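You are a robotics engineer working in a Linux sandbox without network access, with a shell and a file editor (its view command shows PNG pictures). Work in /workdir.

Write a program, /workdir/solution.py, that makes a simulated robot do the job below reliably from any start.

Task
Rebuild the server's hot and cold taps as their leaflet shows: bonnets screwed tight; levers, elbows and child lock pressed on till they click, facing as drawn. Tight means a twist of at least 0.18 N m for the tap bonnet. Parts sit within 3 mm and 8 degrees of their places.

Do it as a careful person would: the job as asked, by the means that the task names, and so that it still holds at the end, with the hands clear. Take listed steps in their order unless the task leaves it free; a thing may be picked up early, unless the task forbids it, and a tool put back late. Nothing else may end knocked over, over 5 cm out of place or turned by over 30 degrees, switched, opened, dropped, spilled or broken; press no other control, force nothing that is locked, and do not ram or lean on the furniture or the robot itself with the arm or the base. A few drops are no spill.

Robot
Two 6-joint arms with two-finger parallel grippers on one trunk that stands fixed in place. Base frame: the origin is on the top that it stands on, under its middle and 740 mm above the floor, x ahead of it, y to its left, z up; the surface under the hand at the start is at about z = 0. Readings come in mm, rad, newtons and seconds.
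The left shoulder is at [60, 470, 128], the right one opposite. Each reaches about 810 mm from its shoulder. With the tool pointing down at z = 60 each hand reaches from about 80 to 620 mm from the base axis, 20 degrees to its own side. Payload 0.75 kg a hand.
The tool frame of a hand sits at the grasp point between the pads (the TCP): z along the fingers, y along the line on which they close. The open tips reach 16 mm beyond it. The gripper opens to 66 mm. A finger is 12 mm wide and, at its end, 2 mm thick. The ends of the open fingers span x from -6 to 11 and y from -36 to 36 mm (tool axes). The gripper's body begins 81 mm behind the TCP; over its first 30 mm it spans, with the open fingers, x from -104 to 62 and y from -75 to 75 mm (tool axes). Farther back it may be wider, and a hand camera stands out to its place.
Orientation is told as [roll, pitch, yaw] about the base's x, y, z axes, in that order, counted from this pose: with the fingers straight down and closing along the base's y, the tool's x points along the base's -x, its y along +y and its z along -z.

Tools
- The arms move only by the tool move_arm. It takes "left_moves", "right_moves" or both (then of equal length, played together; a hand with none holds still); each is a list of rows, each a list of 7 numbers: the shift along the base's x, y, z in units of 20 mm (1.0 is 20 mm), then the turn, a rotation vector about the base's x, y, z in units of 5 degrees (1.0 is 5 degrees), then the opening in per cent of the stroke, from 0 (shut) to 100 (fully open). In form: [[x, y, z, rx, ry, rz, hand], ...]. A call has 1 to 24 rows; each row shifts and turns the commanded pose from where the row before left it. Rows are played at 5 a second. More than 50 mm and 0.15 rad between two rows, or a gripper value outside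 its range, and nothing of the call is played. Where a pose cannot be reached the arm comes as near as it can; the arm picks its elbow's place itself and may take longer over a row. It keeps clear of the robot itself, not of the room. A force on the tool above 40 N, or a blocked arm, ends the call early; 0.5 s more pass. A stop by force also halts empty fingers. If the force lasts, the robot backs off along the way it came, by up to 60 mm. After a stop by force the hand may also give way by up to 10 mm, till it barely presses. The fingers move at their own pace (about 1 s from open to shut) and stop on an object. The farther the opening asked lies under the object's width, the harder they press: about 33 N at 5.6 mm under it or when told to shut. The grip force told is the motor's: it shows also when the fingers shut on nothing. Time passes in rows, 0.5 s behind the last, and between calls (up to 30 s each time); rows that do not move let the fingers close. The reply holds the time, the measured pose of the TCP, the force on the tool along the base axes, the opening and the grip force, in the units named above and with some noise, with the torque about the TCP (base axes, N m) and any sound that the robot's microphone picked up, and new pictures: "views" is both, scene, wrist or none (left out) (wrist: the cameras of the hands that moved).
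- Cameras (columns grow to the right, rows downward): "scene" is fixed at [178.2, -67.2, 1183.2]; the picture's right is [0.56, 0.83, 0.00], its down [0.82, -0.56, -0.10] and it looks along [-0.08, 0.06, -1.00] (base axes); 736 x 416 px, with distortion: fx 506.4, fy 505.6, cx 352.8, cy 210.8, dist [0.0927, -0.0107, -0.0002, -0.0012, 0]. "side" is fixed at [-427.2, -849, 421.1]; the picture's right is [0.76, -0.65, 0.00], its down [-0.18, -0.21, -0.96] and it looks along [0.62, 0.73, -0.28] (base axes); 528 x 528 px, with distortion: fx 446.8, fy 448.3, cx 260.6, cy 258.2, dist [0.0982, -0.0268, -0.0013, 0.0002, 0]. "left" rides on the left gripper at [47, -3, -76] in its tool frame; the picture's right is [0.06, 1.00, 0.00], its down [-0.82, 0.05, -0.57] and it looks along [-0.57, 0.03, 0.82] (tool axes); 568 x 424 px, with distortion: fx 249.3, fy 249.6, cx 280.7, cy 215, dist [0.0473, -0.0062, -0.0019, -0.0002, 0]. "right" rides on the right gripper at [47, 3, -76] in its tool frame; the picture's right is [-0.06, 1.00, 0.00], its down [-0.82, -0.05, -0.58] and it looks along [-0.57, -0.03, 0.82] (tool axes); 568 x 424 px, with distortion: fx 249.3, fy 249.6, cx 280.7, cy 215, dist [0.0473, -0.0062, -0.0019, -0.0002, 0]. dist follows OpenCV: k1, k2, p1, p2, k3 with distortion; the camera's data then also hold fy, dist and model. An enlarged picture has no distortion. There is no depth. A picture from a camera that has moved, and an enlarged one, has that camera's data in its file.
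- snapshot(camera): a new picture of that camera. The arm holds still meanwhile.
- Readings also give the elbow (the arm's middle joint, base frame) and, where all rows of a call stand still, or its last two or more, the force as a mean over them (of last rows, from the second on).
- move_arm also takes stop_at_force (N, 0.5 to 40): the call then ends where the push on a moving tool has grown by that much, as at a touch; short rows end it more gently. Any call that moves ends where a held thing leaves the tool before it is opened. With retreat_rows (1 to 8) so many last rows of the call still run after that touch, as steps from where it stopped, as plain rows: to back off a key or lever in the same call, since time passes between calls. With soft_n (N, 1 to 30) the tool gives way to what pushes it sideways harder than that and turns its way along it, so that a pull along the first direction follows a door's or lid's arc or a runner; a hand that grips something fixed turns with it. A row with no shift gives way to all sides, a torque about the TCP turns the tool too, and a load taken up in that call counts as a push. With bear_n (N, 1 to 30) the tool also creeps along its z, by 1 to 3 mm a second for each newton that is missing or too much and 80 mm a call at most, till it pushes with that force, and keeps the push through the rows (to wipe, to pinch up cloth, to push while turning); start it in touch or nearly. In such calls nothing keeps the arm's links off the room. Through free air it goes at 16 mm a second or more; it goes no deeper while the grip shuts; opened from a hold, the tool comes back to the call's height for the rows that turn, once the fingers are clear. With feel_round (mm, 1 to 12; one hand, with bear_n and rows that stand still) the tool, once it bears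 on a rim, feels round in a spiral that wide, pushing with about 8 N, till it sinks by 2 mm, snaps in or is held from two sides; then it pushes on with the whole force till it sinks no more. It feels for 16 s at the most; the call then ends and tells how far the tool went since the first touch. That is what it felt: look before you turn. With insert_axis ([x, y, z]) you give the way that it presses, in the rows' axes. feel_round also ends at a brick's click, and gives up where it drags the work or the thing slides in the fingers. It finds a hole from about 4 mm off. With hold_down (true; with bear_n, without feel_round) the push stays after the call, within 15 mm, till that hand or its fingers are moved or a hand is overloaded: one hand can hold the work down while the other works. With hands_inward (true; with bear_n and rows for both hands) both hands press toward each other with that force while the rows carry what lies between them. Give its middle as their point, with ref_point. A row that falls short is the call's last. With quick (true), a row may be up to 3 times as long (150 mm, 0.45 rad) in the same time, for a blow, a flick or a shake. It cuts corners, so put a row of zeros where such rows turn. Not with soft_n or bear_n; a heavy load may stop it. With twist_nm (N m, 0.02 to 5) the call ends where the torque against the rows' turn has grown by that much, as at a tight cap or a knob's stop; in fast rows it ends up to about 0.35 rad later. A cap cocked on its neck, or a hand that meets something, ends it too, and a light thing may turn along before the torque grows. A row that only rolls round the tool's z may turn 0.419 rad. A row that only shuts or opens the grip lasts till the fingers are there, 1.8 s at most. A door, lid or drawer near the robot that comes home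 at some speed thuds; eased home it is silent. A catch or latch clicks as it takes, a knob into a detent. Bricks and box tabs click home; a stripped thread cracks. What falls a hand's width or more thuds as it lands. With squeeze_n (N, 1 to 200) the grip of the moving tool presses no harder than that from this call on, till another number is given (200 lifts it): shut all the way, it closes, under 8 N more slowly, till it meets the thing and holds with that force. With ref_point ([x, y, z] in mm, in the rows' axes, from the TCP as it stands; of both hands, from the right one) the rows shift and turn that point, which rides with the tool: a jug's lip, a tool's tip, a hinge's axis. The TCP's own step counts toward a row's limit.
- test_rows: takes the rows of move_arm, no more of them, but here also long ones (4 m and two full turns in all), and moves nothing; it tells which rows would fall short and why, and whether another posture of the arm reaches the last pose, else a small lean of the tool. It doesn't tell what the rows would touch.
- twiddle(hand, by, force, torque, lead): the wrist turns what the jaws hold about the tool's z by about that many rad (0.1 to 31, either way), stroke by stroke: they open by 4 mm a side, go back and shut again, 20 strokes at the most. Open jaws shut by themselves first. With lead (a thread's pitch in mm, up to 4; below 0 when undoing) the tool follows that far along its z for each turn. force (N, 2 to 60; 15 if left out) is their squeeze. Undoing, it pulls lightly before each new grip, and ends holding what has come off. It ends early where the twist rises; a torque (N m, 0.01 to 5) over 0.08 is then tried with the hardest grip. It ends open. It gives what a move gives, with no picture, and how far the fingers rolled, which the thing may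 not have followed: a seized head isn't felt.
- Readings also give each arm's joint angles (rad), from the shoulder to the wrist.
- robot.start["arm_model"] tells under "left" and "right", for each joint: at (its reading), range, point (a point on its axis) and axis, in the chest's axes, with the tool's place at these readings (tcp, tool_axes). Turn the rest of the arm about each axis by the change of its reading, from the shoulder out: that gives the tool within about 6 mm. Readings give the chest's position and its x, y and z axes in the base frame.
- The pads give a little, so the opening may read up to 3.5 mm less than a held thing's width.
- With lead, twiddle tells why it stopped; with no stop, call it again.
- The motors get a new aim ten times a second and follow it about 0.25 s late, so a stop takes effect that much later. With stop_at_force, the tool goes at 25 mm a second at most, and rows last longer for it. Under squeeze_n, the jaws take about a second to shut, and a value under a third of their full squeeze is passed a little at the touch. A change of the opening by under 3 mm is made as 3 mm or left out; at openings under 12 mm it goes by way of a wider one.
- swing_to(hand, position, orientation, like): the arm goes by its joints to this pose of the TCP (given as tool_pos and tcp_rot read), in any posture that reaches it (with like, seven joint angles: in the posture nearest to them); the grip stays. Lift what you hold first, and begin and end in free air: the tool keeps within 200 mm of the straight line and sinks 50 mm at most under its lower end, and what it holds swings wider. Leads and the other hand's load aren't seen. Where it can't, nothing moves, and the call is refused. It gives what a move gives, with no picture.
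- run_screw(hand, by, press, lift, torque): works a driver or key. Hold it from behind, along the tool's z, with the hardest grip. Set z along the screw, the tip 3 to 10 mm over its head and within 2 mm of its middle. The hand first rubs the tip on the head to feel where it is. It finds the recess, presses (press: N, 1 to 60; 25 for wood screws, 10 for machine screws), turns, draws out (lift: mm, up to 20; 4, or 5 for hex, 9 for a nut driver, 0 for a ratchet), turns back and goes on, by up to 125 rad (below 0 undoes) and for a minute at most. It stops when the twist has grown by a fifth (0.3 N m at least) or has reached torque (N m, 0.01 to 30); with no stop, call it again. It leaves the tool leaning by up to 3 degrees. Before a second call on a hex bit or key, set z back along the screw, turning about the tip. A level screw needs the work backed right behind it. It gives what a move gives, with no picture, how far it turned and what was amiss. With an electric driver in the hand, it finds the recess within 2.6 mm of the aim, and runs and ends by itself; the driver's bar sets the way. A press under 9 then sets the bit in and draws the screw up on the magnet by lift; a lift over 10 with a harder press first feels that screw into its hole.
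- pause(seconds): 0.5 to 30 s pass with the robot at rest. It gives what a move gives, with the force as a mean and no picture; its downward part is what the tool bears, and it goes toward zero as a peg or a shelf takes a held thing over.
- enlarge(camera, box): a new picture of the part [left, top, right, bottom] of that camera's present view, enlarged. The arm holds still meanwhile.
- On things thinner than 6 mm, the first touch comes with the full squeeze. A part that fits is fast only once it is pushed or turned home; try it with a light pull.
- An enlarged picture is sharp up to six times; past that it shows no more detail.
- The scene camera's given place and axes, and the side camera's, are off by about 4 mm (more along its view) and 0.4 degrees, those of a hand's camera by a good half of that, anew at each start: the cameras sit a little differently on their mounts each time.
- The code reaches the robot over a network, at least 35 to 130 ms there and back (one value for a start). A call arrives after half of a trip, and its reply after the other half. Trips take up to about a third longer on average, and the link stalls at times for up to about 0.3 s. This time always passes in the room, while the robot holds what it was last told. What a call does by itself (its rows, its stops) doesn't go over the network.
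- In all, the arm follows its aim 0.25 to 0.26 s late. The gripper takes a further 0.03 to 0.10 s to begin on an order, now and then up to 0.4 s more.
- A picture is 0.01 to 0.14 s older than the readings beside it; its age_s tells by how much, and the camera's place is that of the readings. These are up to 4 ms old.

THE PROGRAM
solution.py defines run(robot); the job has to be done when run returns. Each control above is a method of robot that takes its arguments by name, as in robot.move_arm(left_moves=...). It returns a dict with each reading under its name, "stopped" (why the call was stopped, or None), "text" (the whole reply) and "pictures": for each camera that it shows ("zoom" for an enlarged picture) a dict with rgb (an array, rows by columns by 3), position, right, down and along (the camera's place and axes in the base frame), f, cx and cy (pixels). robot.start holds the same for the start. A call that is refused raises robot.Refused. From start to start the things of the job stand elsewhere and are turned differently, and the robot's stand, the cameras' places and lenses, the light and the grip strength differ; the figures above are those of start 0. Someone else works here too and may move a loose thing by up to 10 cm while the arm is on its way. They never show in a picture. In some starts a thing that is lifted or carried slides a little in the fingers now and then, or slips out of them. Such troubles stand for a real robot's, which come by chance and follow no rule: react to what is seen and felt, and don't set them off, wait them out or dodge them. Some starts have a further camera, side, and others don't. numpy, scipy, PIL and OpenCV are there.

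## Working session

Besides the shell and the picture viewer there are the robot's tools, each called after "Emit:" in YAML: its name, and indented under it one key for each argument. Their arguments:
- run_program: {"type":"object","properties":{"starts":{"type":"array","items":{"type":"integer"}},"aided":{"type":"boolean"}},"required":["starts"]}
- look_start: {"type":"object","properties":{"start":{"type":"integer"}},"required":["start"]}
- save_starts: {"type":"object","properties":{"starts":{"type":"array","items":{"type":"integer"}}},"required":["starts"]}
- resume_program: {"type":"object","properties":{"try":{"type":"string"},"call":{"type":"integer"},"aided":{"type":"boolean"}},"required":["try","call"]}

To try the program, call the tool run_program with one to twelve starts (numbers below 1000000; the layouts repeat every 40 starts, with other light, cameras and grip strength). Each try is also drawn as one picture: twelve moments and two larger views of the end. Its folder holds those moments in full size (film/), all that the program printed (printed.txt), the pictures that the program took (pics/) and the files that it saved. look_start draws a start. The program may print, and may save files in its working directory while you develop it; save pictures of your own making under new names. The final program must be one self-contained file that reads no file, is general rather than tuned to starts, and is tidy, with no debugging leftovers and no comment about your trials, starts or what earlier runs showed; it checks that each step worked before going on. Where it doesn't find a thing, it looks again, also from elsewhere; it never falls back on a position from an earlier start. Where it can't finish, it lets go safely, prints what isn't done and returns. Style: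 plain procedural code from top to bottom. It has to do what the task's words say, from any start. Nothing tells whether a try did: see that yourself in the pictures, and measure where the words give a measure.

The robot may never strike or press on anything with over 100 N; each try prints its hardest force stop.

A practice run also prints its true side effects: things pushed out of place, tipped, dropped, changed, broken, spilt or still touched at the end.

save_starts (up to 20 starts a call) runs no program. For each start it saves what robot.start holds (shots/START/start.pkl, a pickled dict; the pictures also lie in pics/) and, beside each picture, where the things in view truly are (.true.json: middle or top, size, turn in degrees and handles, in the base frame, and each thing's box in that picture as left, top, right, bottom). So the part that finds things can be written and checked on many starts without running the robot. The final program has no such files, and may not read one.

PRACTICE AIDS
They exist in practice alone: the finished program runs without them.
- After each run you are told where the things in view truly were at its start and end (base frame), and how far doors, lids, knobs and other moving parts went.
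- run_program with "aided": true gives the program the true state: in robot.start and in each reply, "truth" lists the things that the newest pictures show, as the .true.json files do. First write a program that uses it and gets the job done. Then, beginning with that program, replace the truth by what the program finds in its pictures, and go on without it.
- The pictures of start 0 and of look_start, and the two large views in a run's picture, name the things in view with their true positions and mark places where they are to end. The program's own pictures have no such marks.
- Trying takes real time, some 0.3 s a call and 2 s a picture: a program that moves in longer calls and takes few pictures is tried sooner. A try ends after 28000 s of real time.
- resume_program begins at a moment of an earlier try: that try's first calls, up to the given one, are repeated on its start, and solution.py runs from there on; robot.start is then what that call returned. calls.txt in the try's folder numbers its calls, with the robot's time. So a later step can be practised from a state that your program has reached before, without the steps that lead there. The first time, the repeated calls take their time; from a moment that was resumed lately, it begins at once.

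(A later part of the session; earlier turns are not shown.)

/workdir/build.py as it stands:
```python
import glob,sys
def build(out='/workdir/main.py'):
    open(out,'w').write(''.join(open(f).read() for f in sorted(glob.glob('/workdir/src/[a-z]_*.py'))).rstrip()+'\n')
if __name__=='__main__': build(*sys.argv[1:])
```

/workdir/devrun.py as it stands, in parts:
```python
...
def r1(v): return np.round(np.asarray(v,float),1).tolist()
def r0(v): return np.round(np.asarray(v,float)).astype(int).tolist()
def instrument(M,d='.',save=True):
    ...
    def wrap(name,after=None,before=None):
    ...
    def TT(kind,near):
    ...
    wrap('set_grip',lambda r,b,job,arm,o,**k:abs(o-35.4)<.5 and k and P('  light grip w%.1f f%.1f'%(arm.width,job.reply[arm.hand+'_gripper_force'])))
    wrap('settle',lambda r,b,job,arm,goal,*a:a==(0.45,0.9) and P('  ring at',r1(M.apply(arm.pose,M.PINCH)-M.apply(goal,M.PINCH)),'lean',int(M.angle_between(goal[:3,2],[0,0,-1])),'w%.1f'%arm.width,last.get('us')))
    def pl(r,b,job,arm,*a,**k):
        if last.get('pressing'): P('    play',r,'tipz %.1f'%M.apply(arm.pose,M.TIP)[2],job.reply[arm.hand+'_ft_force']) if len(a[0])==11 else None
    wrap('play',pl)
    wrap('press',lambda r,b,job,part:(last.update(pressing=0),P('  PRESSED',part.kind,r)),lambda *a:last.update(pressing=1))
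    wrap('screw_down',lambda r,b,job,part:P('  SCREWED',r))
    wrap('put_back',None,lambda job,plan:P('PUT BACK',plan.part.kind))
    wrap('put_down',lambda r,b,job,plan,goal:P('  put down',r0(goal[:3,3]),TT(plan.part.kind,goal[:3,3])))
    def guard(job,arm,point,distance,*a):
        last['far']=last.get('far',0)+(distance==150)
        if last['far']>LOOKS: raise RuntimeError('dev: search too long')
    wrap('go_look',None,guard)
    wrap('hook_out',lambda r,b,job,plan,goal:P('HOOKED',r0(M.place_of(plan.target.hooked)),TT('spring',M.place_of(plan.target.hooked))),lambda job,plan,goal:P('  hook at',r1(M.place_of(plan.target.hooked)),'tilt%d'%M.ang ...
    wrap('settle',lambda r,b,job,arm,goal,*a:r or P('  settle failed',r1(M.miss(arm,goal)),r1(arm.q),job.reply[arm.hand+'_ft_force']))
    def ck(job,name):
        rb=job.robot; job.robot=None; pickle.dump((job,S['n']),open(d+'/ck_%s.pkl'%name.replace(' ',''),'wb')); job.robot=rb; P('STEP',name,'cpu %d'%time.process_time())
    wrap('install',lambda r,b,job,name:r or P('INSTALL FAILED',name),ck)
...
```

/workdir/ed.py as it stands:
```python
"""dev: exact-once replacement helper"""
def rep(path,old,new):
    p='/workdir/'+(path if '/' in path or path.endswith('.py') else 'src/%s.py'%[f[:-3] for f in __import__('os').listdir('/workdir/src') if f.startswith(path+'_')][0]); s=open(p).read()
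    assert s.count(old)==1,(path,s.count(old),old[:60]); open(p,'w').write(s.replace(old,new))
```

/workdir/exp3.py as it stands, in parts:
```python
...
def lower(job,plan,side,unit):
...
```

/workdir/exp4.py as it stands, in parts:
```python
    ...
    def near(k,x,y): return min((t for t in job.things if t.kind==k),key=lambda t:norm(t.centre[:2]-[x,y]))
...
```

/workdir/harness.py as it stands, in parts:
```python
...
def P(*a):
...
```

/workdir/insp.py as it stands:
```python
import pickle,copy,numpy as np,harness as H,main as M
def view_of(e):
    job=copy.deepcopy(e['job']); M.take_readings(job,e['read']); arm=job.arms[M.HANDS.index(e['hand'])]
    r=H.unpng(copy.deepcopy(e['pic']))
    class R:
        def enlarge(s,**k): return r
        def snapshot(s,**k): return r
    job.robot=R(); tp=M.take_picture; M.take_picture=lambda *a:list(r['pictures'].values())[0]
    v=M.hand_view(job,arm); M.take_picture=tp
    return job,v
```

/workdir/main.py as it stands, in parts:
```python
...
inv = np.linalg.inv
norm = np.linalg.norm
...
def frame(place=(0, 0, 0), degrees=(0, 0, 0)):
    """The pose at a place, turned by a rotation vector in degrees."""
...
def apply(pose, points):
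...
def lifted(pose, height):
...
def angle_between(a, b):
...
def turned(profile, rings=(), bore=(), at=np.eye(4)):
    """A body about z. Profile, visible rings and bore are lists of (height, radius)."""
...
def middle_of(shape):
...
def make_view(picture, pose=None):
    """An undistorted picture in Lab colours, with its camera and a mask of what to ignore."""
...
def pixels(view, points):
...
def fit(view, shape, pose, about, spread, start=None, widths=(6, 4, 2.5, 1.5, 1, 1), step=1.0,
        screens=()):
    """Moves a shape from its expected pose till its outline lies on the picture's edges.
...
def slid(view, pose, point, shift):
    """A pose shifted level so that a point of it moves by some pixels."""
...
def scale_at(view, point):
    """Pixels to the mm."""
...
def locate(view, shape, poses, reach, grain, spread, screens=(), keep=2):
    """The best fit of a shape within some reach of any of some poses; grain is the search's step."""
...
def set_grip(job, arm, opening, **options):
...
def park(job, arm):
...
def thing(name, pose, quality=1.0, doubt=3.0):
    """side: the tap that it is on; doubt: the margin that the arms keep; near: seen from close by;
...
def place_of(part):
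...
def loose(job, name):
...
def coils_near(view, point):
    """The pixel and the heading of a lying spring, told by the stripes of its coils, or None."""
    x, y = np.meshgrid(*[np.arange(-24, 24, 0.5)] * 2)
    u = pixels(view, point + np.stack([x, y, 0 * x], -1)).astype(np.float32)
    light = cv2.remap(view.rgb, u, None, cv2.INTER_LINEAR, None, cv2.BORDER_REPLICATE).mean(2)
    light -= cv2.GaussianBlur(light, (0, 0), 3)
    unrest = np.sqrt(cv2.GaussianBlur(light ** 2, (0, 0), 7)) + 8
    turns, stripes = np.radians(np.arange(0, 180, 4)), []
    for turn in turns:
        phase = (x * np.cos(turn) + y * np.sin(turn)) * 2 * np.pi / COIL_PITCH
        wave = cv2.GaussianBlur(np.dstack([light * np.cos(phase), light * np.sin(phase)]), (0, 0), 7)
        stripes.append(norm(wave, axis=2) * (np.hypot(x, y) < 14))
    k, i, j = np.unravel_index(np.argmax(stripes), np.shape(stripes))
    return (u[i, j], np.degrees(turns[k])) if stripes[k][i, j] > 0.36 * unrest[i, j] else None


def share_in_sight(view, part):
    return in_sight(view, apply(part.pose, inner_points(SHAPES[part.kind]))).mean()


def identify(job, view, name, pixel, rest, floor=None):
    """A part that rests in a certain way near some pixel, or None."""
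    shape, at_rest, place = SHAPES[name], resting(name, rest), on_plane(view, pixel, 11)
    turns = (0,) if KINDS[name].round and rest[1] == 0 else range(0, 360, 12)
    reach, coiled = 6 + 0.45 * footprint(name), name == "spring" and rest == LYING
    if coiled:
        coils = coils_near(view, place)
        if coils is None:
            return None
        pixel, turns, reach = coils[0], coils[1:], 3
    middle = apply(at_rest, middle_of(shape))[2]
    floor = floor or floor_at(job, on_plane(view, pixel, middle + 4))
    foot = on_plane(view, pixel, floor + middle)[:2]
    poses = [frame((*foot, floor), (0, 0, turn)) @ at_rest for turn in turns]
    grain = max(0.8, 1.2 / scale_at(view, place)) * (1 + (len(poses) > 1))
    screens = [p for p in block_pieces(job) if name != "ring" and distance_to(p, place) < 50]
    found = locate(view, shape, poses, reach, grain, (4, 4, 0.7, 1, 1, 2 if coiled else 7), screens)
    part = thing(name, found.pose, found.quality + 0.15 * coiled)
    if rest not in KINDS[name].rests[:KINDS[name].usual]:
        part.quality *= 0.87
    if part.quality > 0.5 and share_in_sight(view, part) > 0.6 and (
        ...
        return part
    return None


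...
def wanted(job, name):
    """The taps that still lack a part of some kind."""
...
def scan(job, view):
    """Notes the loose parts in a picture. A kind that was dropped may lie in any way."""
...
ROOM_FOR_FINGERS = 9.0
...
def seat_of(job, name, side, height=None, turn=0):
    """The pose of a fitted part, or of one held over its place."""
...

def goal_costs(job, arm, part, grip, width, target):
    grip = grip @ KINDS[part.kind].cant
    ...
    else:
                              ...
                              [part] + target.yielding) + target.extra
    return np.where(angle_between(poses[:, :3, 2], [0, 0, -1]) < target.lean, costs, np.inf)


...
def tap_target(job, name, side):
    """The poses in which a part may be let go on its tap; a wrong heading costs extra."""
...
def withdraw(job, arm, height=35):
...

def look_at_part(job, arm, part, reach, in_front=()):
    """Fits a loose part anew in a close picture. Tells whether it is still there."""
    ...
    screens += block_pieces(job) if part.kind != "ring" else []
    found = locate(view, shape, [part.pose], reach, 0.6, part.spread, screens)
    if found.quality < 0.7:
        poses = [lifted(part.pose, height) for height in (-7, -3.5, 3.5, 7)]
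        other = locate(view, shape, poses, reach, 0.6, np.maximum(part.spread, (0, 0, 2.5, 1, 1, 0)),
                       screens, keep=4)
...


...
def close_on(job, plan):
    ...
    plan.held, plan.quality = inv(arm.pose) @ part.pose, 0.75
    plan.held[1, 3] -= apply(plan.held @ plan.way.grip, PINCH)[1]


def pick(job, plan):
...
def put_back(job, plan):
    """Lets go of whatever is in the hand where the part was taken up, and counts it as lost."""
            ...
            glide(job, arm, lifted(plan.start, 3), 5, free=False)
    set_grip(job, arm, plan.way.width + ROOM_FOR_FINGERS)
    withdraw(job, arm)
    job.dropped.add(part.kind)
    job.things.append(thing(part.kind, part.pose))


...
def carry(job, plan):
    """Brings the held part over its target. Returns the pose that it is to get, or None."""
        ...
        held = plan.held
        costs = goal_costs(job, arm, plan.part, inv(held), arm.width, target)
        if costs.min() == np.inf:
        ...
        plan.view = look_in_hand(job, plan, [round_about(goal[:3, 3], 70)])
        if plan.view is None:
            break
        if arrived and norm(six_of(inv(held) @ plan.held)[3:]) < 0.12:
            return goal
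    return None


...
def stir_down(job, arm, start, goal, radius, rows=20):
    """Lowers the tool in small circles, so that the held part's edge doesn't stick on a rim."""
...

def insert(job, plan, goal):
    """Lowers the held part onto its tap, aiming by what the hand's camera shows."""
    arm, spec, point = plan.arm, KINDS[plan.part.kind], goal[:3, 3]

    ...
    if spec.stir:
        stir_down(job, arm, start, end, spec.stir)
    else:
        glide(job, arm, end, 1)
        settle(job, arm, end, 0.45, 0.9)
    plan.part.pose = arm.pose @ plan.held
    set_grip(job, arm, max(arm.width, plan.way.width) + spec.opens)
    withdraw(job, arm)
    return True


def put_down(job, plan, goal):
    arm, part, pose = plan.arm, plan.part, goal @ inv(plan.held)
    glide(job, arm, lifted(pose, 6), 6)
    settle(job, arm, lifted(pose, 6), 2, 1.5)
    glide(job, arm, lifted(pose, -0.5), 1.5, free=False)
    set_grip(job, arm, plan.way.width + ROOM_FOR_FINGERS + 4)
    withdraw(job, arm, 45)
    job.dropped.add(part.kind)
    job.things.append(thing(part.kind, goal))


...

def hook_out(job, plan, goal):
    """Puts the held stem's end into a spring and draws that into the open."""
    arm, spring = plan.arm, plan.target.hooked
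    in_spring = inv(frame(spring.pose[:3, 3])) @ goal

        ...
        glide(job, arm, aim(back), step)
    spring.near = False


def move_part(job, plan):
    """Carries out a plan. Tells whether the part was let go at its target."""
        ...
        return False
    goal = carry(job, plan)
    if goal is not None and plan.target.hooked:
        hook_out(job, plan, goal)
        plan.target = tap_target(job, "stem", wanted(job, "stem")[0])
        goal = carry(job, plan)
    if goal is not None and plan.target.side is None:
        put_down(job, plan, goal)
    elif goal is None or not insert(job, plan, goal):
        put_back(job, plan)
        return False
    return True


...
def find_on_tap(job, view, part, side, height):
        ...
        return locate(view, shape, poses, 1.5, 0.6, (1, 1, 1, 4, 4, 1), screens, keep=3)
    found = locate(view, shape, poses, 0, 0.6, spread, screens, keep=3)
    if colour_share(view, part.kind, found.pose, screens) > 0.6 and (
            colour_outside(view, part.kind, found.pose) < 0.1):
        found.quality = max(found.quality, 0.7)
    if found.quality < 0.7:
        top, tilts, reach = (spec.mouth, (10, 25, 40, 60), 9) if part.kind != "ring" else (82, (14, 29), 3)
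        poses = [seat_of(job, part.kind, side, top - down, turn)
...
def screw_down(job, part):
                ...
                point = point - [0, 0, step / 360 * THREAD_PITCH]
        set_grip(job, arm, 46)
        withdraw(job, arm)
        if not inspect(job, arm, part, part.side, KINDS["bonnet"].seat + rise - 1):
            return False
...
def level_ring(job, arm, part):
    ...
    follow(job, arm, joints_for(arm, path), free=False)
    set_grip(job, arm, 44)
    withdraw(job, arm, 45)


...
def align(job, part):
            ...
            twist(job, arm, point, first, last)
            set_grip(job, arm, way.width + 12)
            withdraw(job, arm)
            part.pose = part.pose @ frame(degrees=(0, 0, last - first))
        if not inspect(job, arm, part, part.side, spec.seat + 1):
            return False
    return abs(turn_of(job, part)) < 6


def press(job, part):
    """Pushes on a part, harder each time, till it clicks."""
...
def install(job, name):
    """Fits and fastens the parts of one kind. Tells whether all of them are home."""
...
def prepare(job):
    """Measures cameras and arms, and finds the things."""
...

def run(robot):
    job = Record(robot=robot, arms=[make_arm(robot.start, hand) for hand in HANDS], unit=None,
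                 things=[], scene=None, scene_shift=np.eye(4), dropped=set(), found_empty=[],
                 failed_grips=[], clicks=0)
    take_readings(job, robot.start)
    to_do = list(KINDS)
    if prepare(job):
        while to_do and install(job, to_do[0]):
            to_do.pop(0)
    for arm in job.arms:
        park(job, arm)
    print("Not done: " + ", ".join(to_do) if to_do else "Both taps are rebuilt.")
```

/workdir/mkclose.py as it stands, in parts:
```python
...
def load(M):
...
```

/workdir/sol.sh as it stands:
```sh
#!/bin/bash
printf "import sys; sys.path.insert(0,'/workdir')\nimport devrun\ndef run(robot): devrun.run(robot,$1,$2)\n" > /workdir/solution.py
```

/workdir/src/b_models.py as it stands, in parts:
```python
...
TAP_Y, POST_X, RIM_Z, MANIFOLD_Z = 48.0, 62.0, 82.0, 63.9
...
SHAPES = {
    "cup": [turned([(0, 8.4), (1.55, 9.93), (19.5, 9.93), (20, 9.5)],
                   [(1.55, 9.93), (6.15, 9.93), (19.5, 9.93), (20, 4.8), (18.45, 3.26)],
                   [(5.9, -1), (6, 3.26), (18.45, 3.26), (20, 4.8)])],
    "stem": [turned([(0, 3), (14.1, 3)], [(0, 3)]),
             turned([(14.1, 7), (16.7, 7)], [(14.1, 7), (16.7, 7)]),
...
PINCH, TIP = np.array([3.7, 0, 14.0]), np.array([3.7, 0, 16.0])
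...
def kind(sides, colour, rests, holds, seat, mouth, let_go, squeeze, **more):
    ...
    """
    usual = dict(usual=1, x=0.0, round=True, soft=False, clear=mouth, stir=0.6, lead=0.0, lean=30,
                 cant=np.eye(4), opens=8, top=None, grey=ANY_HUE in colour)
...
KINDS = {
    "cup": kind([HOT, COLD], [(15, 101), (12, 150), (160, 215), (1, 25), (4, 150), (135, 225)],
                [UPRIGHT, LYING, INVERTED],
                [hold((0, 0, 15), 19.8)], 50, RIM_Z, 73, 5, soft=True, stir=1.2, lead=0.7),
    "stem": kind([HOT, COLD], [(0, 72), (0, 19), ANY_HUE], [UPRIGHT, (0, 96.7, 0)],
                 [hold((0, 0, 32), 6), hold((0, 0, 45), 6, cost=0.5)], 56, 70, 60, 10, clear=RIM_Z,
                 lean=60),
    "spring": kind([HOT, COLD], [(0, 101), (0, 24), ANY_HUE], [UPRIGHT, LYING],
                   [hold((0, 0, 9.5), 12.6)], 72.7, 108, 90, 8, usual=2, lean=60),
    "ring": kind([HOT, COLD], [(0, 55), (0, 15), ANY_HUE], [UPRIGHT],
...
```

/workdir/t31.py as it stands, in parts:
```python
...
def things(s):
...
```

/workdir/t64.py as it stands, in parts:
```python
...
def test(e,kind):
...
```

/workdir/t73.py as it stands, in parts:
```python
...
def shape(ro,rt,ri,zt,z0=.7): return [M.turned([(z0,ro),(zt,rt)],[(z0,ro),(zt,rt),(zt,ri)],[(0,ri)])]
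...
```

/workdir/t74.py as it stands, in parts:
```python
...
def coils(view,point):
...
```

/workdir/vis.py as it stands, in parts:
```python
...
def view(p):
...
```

View /workdir/tmp/a.png

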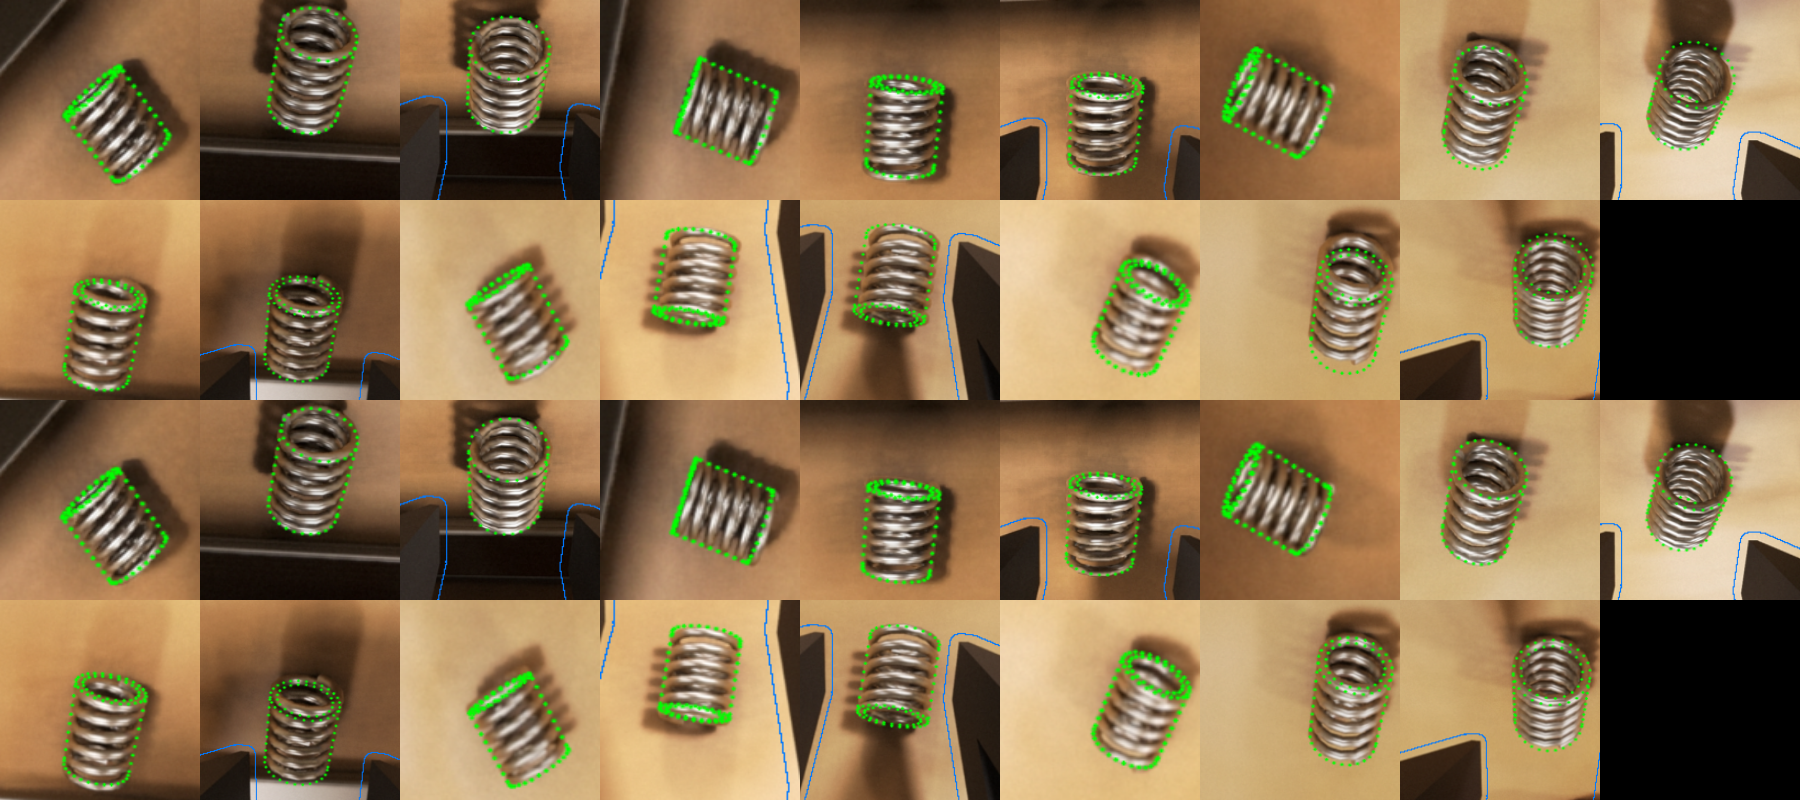

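```bash
cd /workdir && cat > tmp/e.py <<'E'
from ed import rep
# lying springs
rep('g','''    k, i, j = np.unravel_index(np.argmax(stripes), np.shape(stripes))
    return (u[i, j], np.degrees(turns[k])) if stripes[k][i, j] > 0.36 * unrest[i, j] else None
''','''    k, i, j = np.unravel_index(np.argmax(stripes), np.shape(stripes))
    least = 0.36 if scale_at(view, point) < 2.5 else 0.28
    return (u[i, j], np.degrees(turns[k])) if stripes[k][i, j] > least * unrest[i, j] else None


def on_glitter(view, pose, reach):
    """A lying spring's pose shifted onto its glitter; its outline would fit its shadow too."""
    middle = apply(pose, middle_of(SHAPES["spring"]))
    scale = scale_at(view, middle)
    size = int(1.2 * scale) + 1
    glitter = cv2.morphologyEx(view.lab[..., 0], cv2.MORPH_TOPHAT, np.ones((2 * size - 1,) * 2))
    glitter = cv2.dilate(np.minimum(glitter, 25) * (view.mask == 0), np.ones((size, size)))
    shifts = np.indices(view.mask.shape)[::-1].reshape(2, -1).T - pixels(view, middle)
    beyond = np.maximum(norm(shifts, axis=1) - reach * scale, 0)
    best = np.argmax(cv2.GaussianBlur(glitter, (0, 0), 4 * scale).ravel() - beyond)
    return slid(view, pose, middle, shifts[best])
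''')
rep('g','''        pixel, turns, reach = coils[0], coils[1:], 3
''','''        pixel, turns, reach = coils[0], coils[1:], 1.5
''')
rep('g','''    grain = max(0.8, 1.2 / scale_at(view, place)) * (1 + (len(poses) > 1))
''','''    poses = [on_glitter(view, poses[0], 6)] if coiled else poses
    grain = max(0.8, 1.2 / scale_at(view, place)) * (1 + (len(poses) > 1))
''')
rep('j','''    found = locate(view, shape, [part.pose], reach, 0.6, part.spread, screens)
    if found.quality < 0.7:
        poses = [lifted(part.pose, height) for height in (-7, -3.5, 3.5, 7)]
''','''    pose = part.pose
    if part.kind == "spring" and pose[2, 2] < 0.5:
        pose, reach = on_glitter(view, pose, reach), 1.5
    found = locate(view, shape, [pose], reach, 0.6, part.spread, screens)
    if found.quality < 0.7:
        poses = [lifted(pose, height) for height in (-7, -3.5, 3.5, 7)]
''')
# lean
rep('b','stir=0.6, lead=0.0, lean=30,','stir=0.6, lead=0.0, lean=29,')
rep('b','''clear=RIM_Z,
                 lean=60),''','''clear=RIM_Z,
                 lean=59),''')
rep('b','usual=2, lean=60)','usual=2, lean=59)')
rep('h','def goal_costs(job, arm, part, grip, width, target):','def goal_costs(job, arm, part, grip, width, target, more_lean=0):')
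rep('h','''    return np.where(angle_between(poses[:, :3, 2], [0, 0, -1]) < target.lean, costs, np.inf)''',
'''    lean = angle_between(poses[:, :3, 2], [0, 0, -1])
    return np.where(lean < target.lean + more_lean, costs, np.inf)''')
rep('j','goal_costs(job, arm, plan.part, inv(held), arm.width, target)','goal_costs(job, arm, plan.part, inv(held), arm.width, target, 10)')
# insertion
rep('j','''def insert(job, plan, goal):
    """Lowers the held part onto its tap, aiming by what the hand's camera shows."""
''','''def lower(job, plan, goal, stir):
    """Lowers the held part onto its tap, aiming by what the hand's camera shows.
    Returns how far the tool stays over its goal, or None if the part is gone."""
''')
rep('j','''        if plan.view is None:
            withdraw(job, arm)
            return False
    start''','''        if plan.view is None:
            return None
    start''')
rep('j','''        stir_down(job, arm, start, end, spec.stir)
''','''        stir_down(job, arm, start, end, stir)
''')
rep('j','''    plan.part.pose = arm.pose @ plan.held
    set_grip(job, arm, max(arm.width, plan.way.width) + spec.opens)
    withdraw(job, arm)
    return True
''','''    return apply(arm.pose, PINCH)[2] - apply(end, PINCH)[2]


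def insert(job, plan):
    """Puts the held part on its tap, lifting it for another try where it sticks on an edge.
    Tells whether it was let go there."""
    arm, spec = plan.arm, KINDS[plan.part.kind]
    for attempt in range(3):
        goal = carry(job, plan)
        if goal is None:
            break
        gap = lower(job, plan, goal, spec.stir + 0.35 * attempt)
        if gap is not None and (gap < 3.2 or attempt == 2):
            plan.part.pose = arm.pose @ plan.held
            let_go(job, arm, max(arm.width, plan.way.width) + spec.opens)
            return True
        withdraw(job, arm, spec.clear + 8 - spec.let_go)
    return False
''')
rep('j','''def put_down(job, plan, goal):
    arm, part, pose = plan.arm, plan.part, goal @ inv(plan.held)
''','''def put_down(job, plan):
    """Puts the held part down on the top. Tells whether it got there."""
    goal = carry(job, plan)
    if goal is None:
        return False
    arm, part, pose = plan.arm, plan.part, goal @ inv(plan.held)
''')
rep('j','''    set_grip(job, arm, plan.way.width + ROOM_FOR_FINGERS + 4)
    withdraw(job, arm, 45)
    job.dropped.add(part.kind)
    job.things.append(thing(part.kind, goal))
''','''    let_go(job, arm, plan.way.width + ROOM_FOR_FINGERS + 4, 45)
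    job.dropped.add(part.kind)
    job.things.append(thing(part.kind, goal))
    return True
''')
rep('j','''    set_grip(job, arm, plan.way.width + ROOM_FOR_FINGERS)
    withdraw(job, arm)
''','''    let_go(job, arm, plan.way.width + ROOM_FOR_FINGERS)
''')
rep('j','''def look_at_part(''','''def let_go(job, arm, opening, height=35):
    set_grip(job, arm, opening)
    job.in_hand = None
    withdraw(job, arm, height)


def look_at_part(''')
rep('j','''    plan.held[1, 3] -= apply(plan.held @ plan.way.grip, PINCH)[1]
''','''    plan.held[1, 3] -= apply(plan.held @ plan.way.grip, PINCH)[1]
    job.in_hand = plan
''')
rep('j','''def hook_out(job, plan, goal):
    """Puts the held stem's end into a spring and draws that into the open."""
    arm, spring = plan.arm, plan.target.hooked
''','''def hook_out(job, plan):
    """Puts the held stem's end into a spring and draws that into the open."""
    arm, spring, goal = plan.arm, plan.target.hooked, carry(job, plan)
    if goal is None:
        return False
''')
rep('j','''    spring.near = False

''','''    spring.near = False
    return True

''')
rep('j','''    goal = carry(job, plan)
    if goal is not None and plan.target.hooked:
        hook_out(job, plan, goal)
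        plan.target = tap_target(job, "stem", wanted(job, "stem")[0])
        goal = carry(job, plan)
    if goal is not None and plan.target.side is None:
        put_down(job, plan, goal)
    elif goal is None or not insert(job, plan, goal):
        put_back(job, plan)
        return False
    return True
''','''    if plan.target.hooked and hook_out(job, plan):
        plan.target = tap_target(job, "stem", wanted(job, "stem")[0])
    if not plan.target.hooked and (insert if plan.target.side else put_down)(job, plan):
        return True
    put_back(job, plan)
    return False
''')
# fastening
rep('k','''        set_grip(job, arm, 46)
        withdraw(job, arm)
''','''        let_go(job, arm, 46)
''')
rep('k','''    set_grip(job, arm, 44)
    withdraw(job, arm, 45)
''','''    let_go(job, arm, 44, 45)
''')
rep('k','''            set_grip(job, arm, way.width + 12)
            withdraw(job, arm)
''','''            let_go(job, arm, way.width + 12)
''')
rep('k','''    found = locate(view, shape, poses, 0, 0.6, spread, screens, keep=3)
''','''    found = locate(view, shape, poses, 0, 0.6, spread, screens, keep=3)
    if not spec.round and found.quality < 0.75:
        poses = [seat_of(job, part.kind, side, height, turn + more) for more in range(48, 313, 8)]
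        other = locate(view, shape, poses, 0, 0.6, spread, screens, keep=3)
        found = other if other.quality > found.quality + 0.05 else found
''')
rep('l','''                 failed_grips=[], clicks=0)
''','''                 failed_grips=[], clicks=0, in_hand=None)
''')
rep('l','''    if prepare(job):
        while to_do and install(job, to_do[0]):
            to_do.pop(0)
    for arm in job.arms:
        park(job, arm)
    print("Not done: " + ", ".join(to_do) if to_do else "Both taps are rebuilt.")
''','''    try:
        if prepare(job):
            while to_do and install(job, to_do[0]):
                to_do.pop(0)
    except (robot.Refused, ValueError) as trouble:
        print(f"The work was broken off: {trouble}")
    print("Not done: " + ", ".join(to_do) if to_do else "Both taps are rebuilt.")
    try:
        stand_back(job)
    except robot.Refused as trouble:
        print(f"The arms could not be parked: {trouble}")
''')
rep('l','''def run(robot):
''','''def stand_back(job):
    """Lets go of whatever is still held, and parks the arms."""
    if job.in_hand:
        put_back(job, job.in_hand)
    for arm in job.arms:
        if arm.opening == 0 and arm.width > 1.5:
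            let_go(job, arm, arm.width + ROOM_FOR_FINGERS)
        park(job, arm)


def run(robot):
''')
rep('devrun.py',"""wrap('put_down',lambda r,b,job,plan,goal:P('  put down',r0(goal[:3,3]),TT(plan.part.kind,goal[:3,3])))""","""wrap('put_down',lambda r,b,job,plan:r and P('  put down',r0(job.things[-1].pose[:3,3]),TT(plan.part.kind,job.things[-1].pose[:3,3])))
    wrap('lower',lambda r,b,job,plan,goal,stir:(r is None or r>=3.2) and P('  STUCK',plan.part.kind,r and round(r,1),'stir',stir))""")
rep('devrun.py',"""lambda r,b,job,plan,goal:P('HOOKED',""","""lambda r,b,job,plan:P('HOOKED',r,""")
rep('devrun.py',"""lambda job,plan,goal:P('  hook at',r1(M.place_of(plan.target.hooked)),'tilt%d'%M.angle_between(goal[:3,2],[0,0,1]),""","""lambda job,plan:P('  hook at',r1(M.place_of(plan.target.hooked)),""")
E
PYTHONPATH=. python tmp/e.py && python build.py && python -c "import main" && cat ds.py | head -30; ls t*.py | tr '\n' ' '; cat an.py
```

```text
import harness as H, main as M, pickle, numpy as np, json, glob
from main import *
STARTS=[210,212,214,232,226,217,222,228,234,231,229,202]
NAMES={'valve cup':'cup','valve stem':'stem','valve spring':'spring','sealing ring':'ring','tap bonnet':'bonnet','inlet elbow':'elbow','red tap lever':'red lever','blue tap lever':'blue lever','child lock button':'lock','tap parts block':'block','tap leaflet':'leaflet'}
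def truth(s):
    out=[]
    for f in glob.glob('/workdir/shots/%d/pics/*.true.json'%(s%40)):
        for t in json.load(open(f))['things']:
            if not any(o['name']==t['name'] and o['centre']==t['centre'] for o in out): t['kind']=NAMES[t['name']]; out.append(t)
    return out
def load(s,tags):
    d='/workdir/runs/032_start%d'%s; job,log=pickle.load(open(d+'/log.pkl','rb')); want={l[1]:l for l in log if l[0] in tags}; out=[]
    for n,(name,kw,r) in enumerate(H.read_calls(d)):
        if n in want:
            tag,_,pose,mask,qs=want[n]; p=list(H.unpng(r)['pictures'].values())[0]; v=make_view(p,pose); v.tag=tag; v.qs=qs; v.cam=kw['camera']
            v.mask|=np.unpackbits(mask)[:v.mask.size].reshape(v.mask.shape); out.append(v)
    return job,out
t1.py t10.py t11.py t12.py t13.py t14.py t15.py t16.py t17.py t18.py t19.py t2.py t20.py t21.py t22.py t23.py t24.py t25.py t26.py t27.py t28.py t29.py t3.py t30.py t31.py t32.py t33.py t34.py t35.py t36.py t37.py t38.py t4.py t40.py t41.py t41s.py t42.py t43.py t5.py t6.py t60.py t61.py t62.py t63.py t64.py t65.py t66.py t7.py t70.py t71.py t72.py t73.py t74.py t75.py t76.py t8.py t9.py """dev: anomalies of a batch"""
import sys,glob,re
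for d in sorted(glob.glob('runs/%s*'%sys.argv[1]),key=lambda d:int(d.split('start')[1])):
    L=open(d+'/out.txt').read().split('\n'); out=[]; step=''; n={}
    for l in L:
        l=re.sub(r'\.0([\],])',r'\1',l.strip().replace(', ',',')); t=l.split(None,1)[-1] if l else ''
        t=re.sub(' +',' ',t).replace('<move_arm> {} ','')
        m=re.search(r'STEP (.*) cpu',t)
        if m: step=m.group(1)
        bad=re.search(r'FAILED|NOT HELD|False|stopped|PUT BACK|thud|crack|REFUSED|failed|reach|Error|ABORT|HOOK|logerr|missing \[\'',t) and 'play' not in t
        m=re.search(r'INSPECT (.*?) -?1 True q(\S+).* tilt(\d+) turn(-?\d+)',t)
        if m and (int(m.group(3))>7 or float(m.group(2))<.55 or (abs(int(m.group(4)))>3 and re.search('lever|elbow',m.group(1)))): bad=1
        m=re.search(r'held q(\S+) w\S+ d \[(.*?)\] \[(.*?)\]',t)
        if m and (float(m.group(1))<.5 or max(abs(float(x)) for x in m.group(2).split(','))>2.5 or max(abs(float(x)) for x in m.group(3).split(','))>4): bad=1
        if 'SEARCHED [' in t: bad=1
        if 'snap' in t: bad=0
        if bad:
            k=(step,re.sub(r'[-\d.]+','',t)[:25]); n[k]=n.get(k,0)+1
            if n[k]<=2: out.append('  '+step[:6]+' '+re.sub(r'us q\S+ \S+ ','',t).replace('out of reach,approached as far as the arm can','OOR')[:int(sys.argv[2]) if len(sys.argv)>2 else 140])
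    print(d[5:],L[-2].strip()); print('\n'.join(out))
```

```bash
cd /workdir && cat > t77.py <<'E'
import pickle,numpy as np,cv2,harness as H,main as M,mkclose,sys,devrun
Q={}
for e,job,v,p in mkclose.load(M):
    if e['what']!='closer' or p.kind!='spring': continue
    T=[t for t in e['truth'] or [] if devrun.NAMES[p.kind] in t['name'] and np.linalg.norm(np.array(t['centre'])-M.place_of(p))<17]
    job.things=[t for t in job.things if t.side or t.kind not in M.KINDS]; job.found_empty=[]; M.scan(job,v)
    F=[t for t in M.loose(job,p.kind)]; near=[t for t in F if M.norm(M.place_of(t)-M.place_of(p))<20]
    if T and near and (near[0].pose[2,2]<.5)==(T[0]['tilt']>20): Q.setdefault(T[0]['tilt'],[]).append(round(near[0].quality,2))
    elif T or near: print(e['run'],e['n'],T and T[0]['tilt'],[(round(t.quality,2),round(t.pose[2,2],1)) for t in near])
    if len(F)>len(near): print('  extra',e['run'],e['n'],[(devrun.r0(M.place_of(t)),round(t.quality,2),round(t.pose[2,2],1)) for t in F if not any(t is n for n in near)],[t['centre'] for t in e['truth'] if 'spring' in t['name']])
print({k:sorted(q) for k,q in Q.items()})
E
(timeout 570 python t77.py > tmp/o1.txt 2>&1 &); timeout 570 python t64.py spring 2>&1 | tail -15 | cut -c1-200; sleep 100; cat tmp/o1.txt | cut -c1-220; cat t42.py | head -30
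```

```text
spring POS 0.39 0.41 0.46p 0.56 0.57 0.67 0.68 0.69 0.70 0.70 0.70 0.71 0.72 0.72 0.72 0.74 0.74 0.74 0.74 0.74 0.74 0.74 0.74 0.75 0.75 0.75 0.76 0.77 0.77 0.77 0.79 0.79 0.80
spring NEG 0.24p 0.35 0.35 0.37 0.38p 0.42 0.43 0.44p 0.48p 0.48p 0.49p 0.50p 0.52p 0.56 0.56 0.57
  extra 042_start1005 169 [([28, 296, 7], np.float64(0.92), np.float64(1.0))] [[30.0, 300.0, 8.0], [331.0, 137.0, 8.0]]
  extra 042_start1008 211 [([479, 315, 7], np.float64(0.95), np.float64(1.0))] [[470.0, 317.0, 8.0], [292.0, -108.0, 81.0]]
{0: [np.float64(0.82), np.float64(0.88), np.float64(0.88), np.float64(0.91), np.float64(0.92), np.float64(0.93), np.float64(0.93), np.float64(0.94), np.float64(0.95), np.float64(0.96), np.float64(0.96), np.float64(0.96),
"""replay: ring inspections with a forced perched search"""
import sys,io,pickle,harness as H, devrun as D, numpy as np
def go(run,upto):
    d='runs/'+run; M=D.load_main(d+'/main_used.py'); rb=H.Replay(d,io.StringIO()); last={}
    job,n=pickle.load(open(d+'/ck_ring.pkl','rb')); job.robot=rb
    for _ in range(n): next(rb._it)
    H.STATE['n']=n; loc=M.locate; sd=M.stir_down; ins=M.inspect
    def sd2(job,arm,start,goal,*a):
        r=sd(job,arm,start,goal,*a); last['pinch']=M.apply(arm.pose,M.PINCH); last['err']=last['pinch']-M.apply(goal,M.PINCH); return r
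    M.stir_down=sd2
    def loc2(view,shape,poses,reach,grain,spread,screens=(),keep=2):
        if reach==0: last.update(view=view,screens=screens)
        return loc(view,shape,poses,reach,grain,spread,screens,keep)
    M.locate=loc2
    def ins2(job,arm,part,side,h):
        r=ins(job,arm,part,side,h); shape=M.SHAPES['ring']; seat=M.seat_of(job,'ring',side)
        poses=[seat@M.frame((0,0,z),(0,0,a))@M.frame((-off,0,0),(0,-t,0))@M.frame((0,0,-2.5)) for a in range(0,360,15) for t,off,z in ((15,.8,11),(28,2,13.5),(36,3,14))]
        f=loc(last['view'],shape,poses,0.5,0.6,(1.5,1.5,2,4,4,4),last['screens'],5); nrm=f.pose[:3,2]
        near=M.heading(last['pinch']-seat[:3,3])
        print(run,H.STATE['n'],'q%.2f'%part.quality,'perched q%.2f tilt %d'%(f.quality,M.angle_between(nrm,[0,0,1])),'centre',(M.apply(f.pose,(0,0,2.5))-seat[:3,3]).round(1),'low side rel. near %d'%((M.heading(nrm)-near+180)%360-180),'hand err near/side',(M.frame(degrees=(0,0,-near))[:3,:3]@last['err']).round(1))
        pickle.dump((last['view'],last['screens'],seat),open('tmp/ring_%s_%d.pkl'%(run,H.STATE['n']),'wb'))
        if H.STATE['n']>=upto: raise H.Diverged()
        return r
    M.inspect=ins2
    try: M.install(job,'ring')
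    except H.Diverged as e: pass
for run in ('038_start12','038_start34','038_start35'): go(run,279)
```

```bash
cd /workdir && tail -1 tmp/o1.txt | sed 's/np.float64//g' | cut -c1-400; cat t64.py insp.py; cat > t78.py <<'E'
import pickle,glob,numpy as np,cv2,main as M
def held():
    for f in sorted(glob.glob('runs/043*/held.pkl')):
        F=open(f,'rb')
        while True:
            try: e=pickle.load(F)
            except EOFError: break
            e['run']=f[5:-9]; yield e
def view(e):
    v=M.make_view(dict(rgb=cv2.imdecode(e['png'],1),f=e['f'],cx=e['centre'][0],cy=e['centre'][1]),e['cam']); v.mask=cv2.imdecode(e['mask'],0); return v
if __name__=='__main__':
  E=[(e,view(e)) for e in held() if e['kind']=='spring' and e['ok']]
  for r in (6.5,6.3):
    sh=[M.turned([(0.7,r),(15,r)],[(0.7,r),(15,r),(15,5.05)],[(0,5.05)])]
    q=[M.fit(v,sh,e['pose']@e['before'],e['pose']@M.frame(M.PINCH),(1,.3,1.5,1.5,3,1.5),None,(5,4,2.5,1.5,1,1),.6).quality for e,v in E]
    print(r,len(q),np.percentile(q,[0,10,50,90]).round(2))
E
timeout 400 python t78.py
```

```text
{0: [(0.82), (0.88), (0.88), (0.91), (0.92), (0.93), (0.93), (0.94), (0.95), (0.96), (0.96), (0.96), (0.96), (0.96), (0.97), (0.98), (0.99), (0.99), (0.99), (0.99), (0.99), (0.99), (1.0), (1.0), (1.01), (1.01), (1.02), (1.03)], 90: [(0.76), (0.79), (0.79), (0.87), (1.05)]}
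from insp import *
import re,sys
D=pickle.load(open('tmp/insp.pkl','rb'))
order=list(M.KINDS)
def test(e,kind):
    job,view=view_of(e); side=e['side']; spec=M.KINDS[kind]
    job.things=[t for t in job.things if t.side]
    for k in order[:order.index(kind)]:
        if side in M.KINDS[k].sides and not any(t.kind==k and t.side==side for t in job.things):
            t=M.thing(k,M.seat_of(job,k,side)); t.side=side; job.things.append(t)
    part=M.thing(kind,M.seat_of(job,kind,side)); h=spec.seat+(3 if kind=='bonnet' else 1 if spec.top else 0)
    f=M.find_on_tap(job,view,part,side,h); part.pose=f.pose
    return '%.2f%s'%(f.quality,'' if M.sits(job,part,side,8) else 'p')
for kind,neg in (('cup',None),('stem','cup'),('spring','stem'),('ring','spring'),('bonnet','ring'),('red lever','bonnet'),('blue lever','bonnet'),('lock','red lever'),('elbow','bonnet')):
    if len(sys.argv)>1 and kind not in sys.argv: continue
    pos=[e for e in D if e['kind']==kind][-36:]
    print(kind,'POS',' '.join(sorted(test(e,kind) for e in pos)),flush=True)
    if neg: print(kind,'NEG',' '.join(sorted(test(e,kind) for e in [e for e in D if e['kind']==neg and e['side'] in M.KINDS[kind].sides][-16:])),flush=True)
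import pickle,copy,numpy as np,harness as H,main as M
def view_of(e):
    job=copy.deepcopy(e['job']); M.take_readings(job,e['read']); arm=job.arms[M.HANDS.index(e['hand'])]
    r=H.unpng(copy.deepcopy(e['pic']))
    class R:
        def enlarge(s,**k): return r
        def snapshot(s,**k): return r
    job.robot=R(); tp=M.take_picture; M.take_picture=lambda *a:list(r['pictures'].values())[0]
    v=M.hand_view(job,arm); M.take_picture=tp
    return job,v
6.5 83 [0.51 0.61 0.71 0.81]
6.3 83 [0.55 0.63 0.7  0.76]
```

```bash
cd /workdir && cat > t79.py <<'E'
import sys; sys.argv=['x','none']
exec(open('t64.py').read())
pos=[e for e in D if e['kind']=='spring']; neg=[e for e in D if e['kind']=='stem'][-24:]
for r in (6.5,6.4,6.3):
    M.SHAPES['spring']=[M.turned([(0.7,r),(15,r)],[(0.7,r),(15,r),(15,5.05)],[(0,5.05)])]
    P=[test(e,'spring') for e in pos]
    print(r,'POS',' '.join(sorted(P)),'\n   low',[(e.get('run'),e.get('n'),p) for e,p in zip(pos,P) if p<'0.62'],'\n   NEG',' '.join(sorted(test(e,'spring') for e in neg)[-10:]),flush=True)
E
timeout 570 python t79.py
```

```text
6.5 POS 0.41 0.42 0.45 0.45 0.48 0.68 0.69 0.71 0.73 0.73 0.76 0.76 0.77 0.77 0.77 0.77 0.78 0.79 0.79 0.79 0.79 0.80 0.80 0.80 0.81 0.81 0.81 0.82 0.82 0.82 0.82 0.83 0.84 
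   low [('038_start10', 202, '0.45'), ('038_start10', 225, '0.42'), ('038_start10', 249, '0.41'), ('038_start10', 274, '0.48'), ('042_start1016', 220, '0.45')] 
   NEG 0.45p 0.46p 0.47 0.47 0.47p 0.48 0.48 0.50 0.50p 0.53p
6.4 POS 0.37 0.39 0.41 0.43 0.61 0.66 0.67 0.70 0.72 0.72 0.73 0.73 0.75 0.75 0.75 0.75 0.76 0.76 0.76 0.77 0.77 0.77 0.78 0.79 0.79 0.79 0.79 0.79 0.79 0.80 0.80 0.80 0.83 
   low [('038_start10', 202, '0.41'), ('038_start10', 225, '0.37'), ('038_start10', 249, '0.39'), ('038_start10', 274, '0.61'), ('042_start1016', 220, '0.43')] 
   NEG 0.47p 0.47p 0.50p 0.51p 0.53 0.53 0.53 0.53p 0.56 0.57
6.3 POS 0.39 0.41 0.46p 0.56 0.57 0.67 0.68 0.69 0.70 0.70 0.70 0.71 0.72 0.72 0.72 0.74 0.74 0.74 0.74 0.74 0.74 0.74 0.74 0.75 0.75 0.75 0.76 0.77 0.77 0.77 0.79 0.79 0.80 
   low [('038_start10', 202, '0.56'), ('038_start10', 225, '0.57'), ('038_start10', 249, '0.46p'), ('038_start10', 274, '0.39'), ('042_start1016', 220, '0.41')] 
   NEG 0.48p 0.49p 0.50p 0.52p 0.53 0.56 0.56 0.57 0.58 0.64
```

```bash
cd /workdir && cat > t79.py <<'E'
import sys; sys.argv=['x','none']
exec(open('t64.py').read())
import mkclose,t78
pos=[e for e in D if e['kind']=='spring' and (e['run'],e['n']) not in [('038_start10', 202),('038_start10', 225),('038_start10', 249),('038_start10', 274),('042_start1016', 220)]]; neg=[e for e in D if e['kind']=='stem'][-24:]
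C=[]
for e,job,v,p in mkclose.load(M):
    T=[t for t in e['truth'] or [] if 'spring' in t['name'] and np.linalg.norm(np.array(t['centre'])-M.place_of(p))<15]
    if p.kind=='spring' and e['what']=='closer' and T and T[0]['tilt']<20 and p.pose[2,3]<30: C.append((v,M.frame((*M.place_of(p)[:2],T[0]['foot_top_z'][0]))))
E=[(e,t78.view(e)) for e in t78.held() if e['kind']=='spring' and e['ok']][::2]
for ro,rt,zt,zs in ((6.5,6.3,15,15),(6.5,6.3,15.3,14.8),(6.5,6.4,15,15),(6.5,6.2,15.3,15)):
    sh=M.SHAPES['spring']=[M.turned([(0.7,ro),(zs,ro)],[(0.7,ro),(zt,rt),(zt,5.05)],[(0,5.05)])]
    P=[test(e,'spring') for e in pos]
    q=[M.fit(v,sh,e['pose']@e['before'],e['pose']@M.frame(M.PINCH),(1,.3,1.5,1.5,3,1.5),None,(5,4,2.5,1.5,1,1),.6).quality for e,v in E]
    print((ro,rt,zt,zs),'POS',' '.join(sorted(P)[:6]),sorted(P)[14],'NEG',' '.join(sorted(test(e,'spring') for e in neg)[-5:]),'closer',np.percentile([M.locate(v,sh,[p],10,.8,M.RESTING).quality for v,p in C],[0,10,50]).round(2),'held',np.percentile(q,[0,10,50]).round(2),flush=True)
E
timeout 570 python t79.py
```

```text
(6.5, 6.3, 15, 15) POS 0.68 0.69 0.75 0.76 0.77 0.78 0.82 NEG 0.49p 0.50 0.51 0.51p 0.53 closer [0.55 0.65 0.72] held [0.54 0.62 0.7 ]
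(6.5, 6.3, 15.3, 14.8) POS 0.69 0.69 0.74 0.77 0.77 0.79 0.82 NEG 0.46p 0.47 0.49p 0.51p 0.53 closer [0.57 0.65 0.73] held [0.54 0.63 0.71]
(6.5, 6.4, 15, 15) POS 0.67 0.73 0.73 0.75 0.75 0.77 0.81 NEG 0.51 0.51 0.51p 0.52 0.53p closer [0.57 0.61 0.69] held [0.55 0.63 0.7 ]
(6.5, 6.2, 15.3, 15) POS 0.67 0.70 0.73 0.75 0.77 0.77 0.82 NEG 0.46 0.46 0.47p 0.51 0.51p closer [0.63 0.65 0.73] held [0.52 0.63 0.71]
```

```bash
cd /workdir && cat > tmp/e.py <<'E'
from ed import rep
rep('b','''[turned([(0.7, 6.3), (15, 6.3)], [(0.7, 6.3), (15, 6.3), (15, 5.05)], [(0, 5.05)])]''','''[turned([(0.7, 6.5), (15, 6.5)], [(0.7, 6.5), (15.3, 6.2), (15.3, 5.05)],
                      [(0, 5.05)])]''')
E
PYTHONPATH=. python tmp/e.py && python build.py && python -m pyflakes main.py 2>&1 | head; ./sol.sh None None
```

```text
python3.13: No module named pyflakes
```

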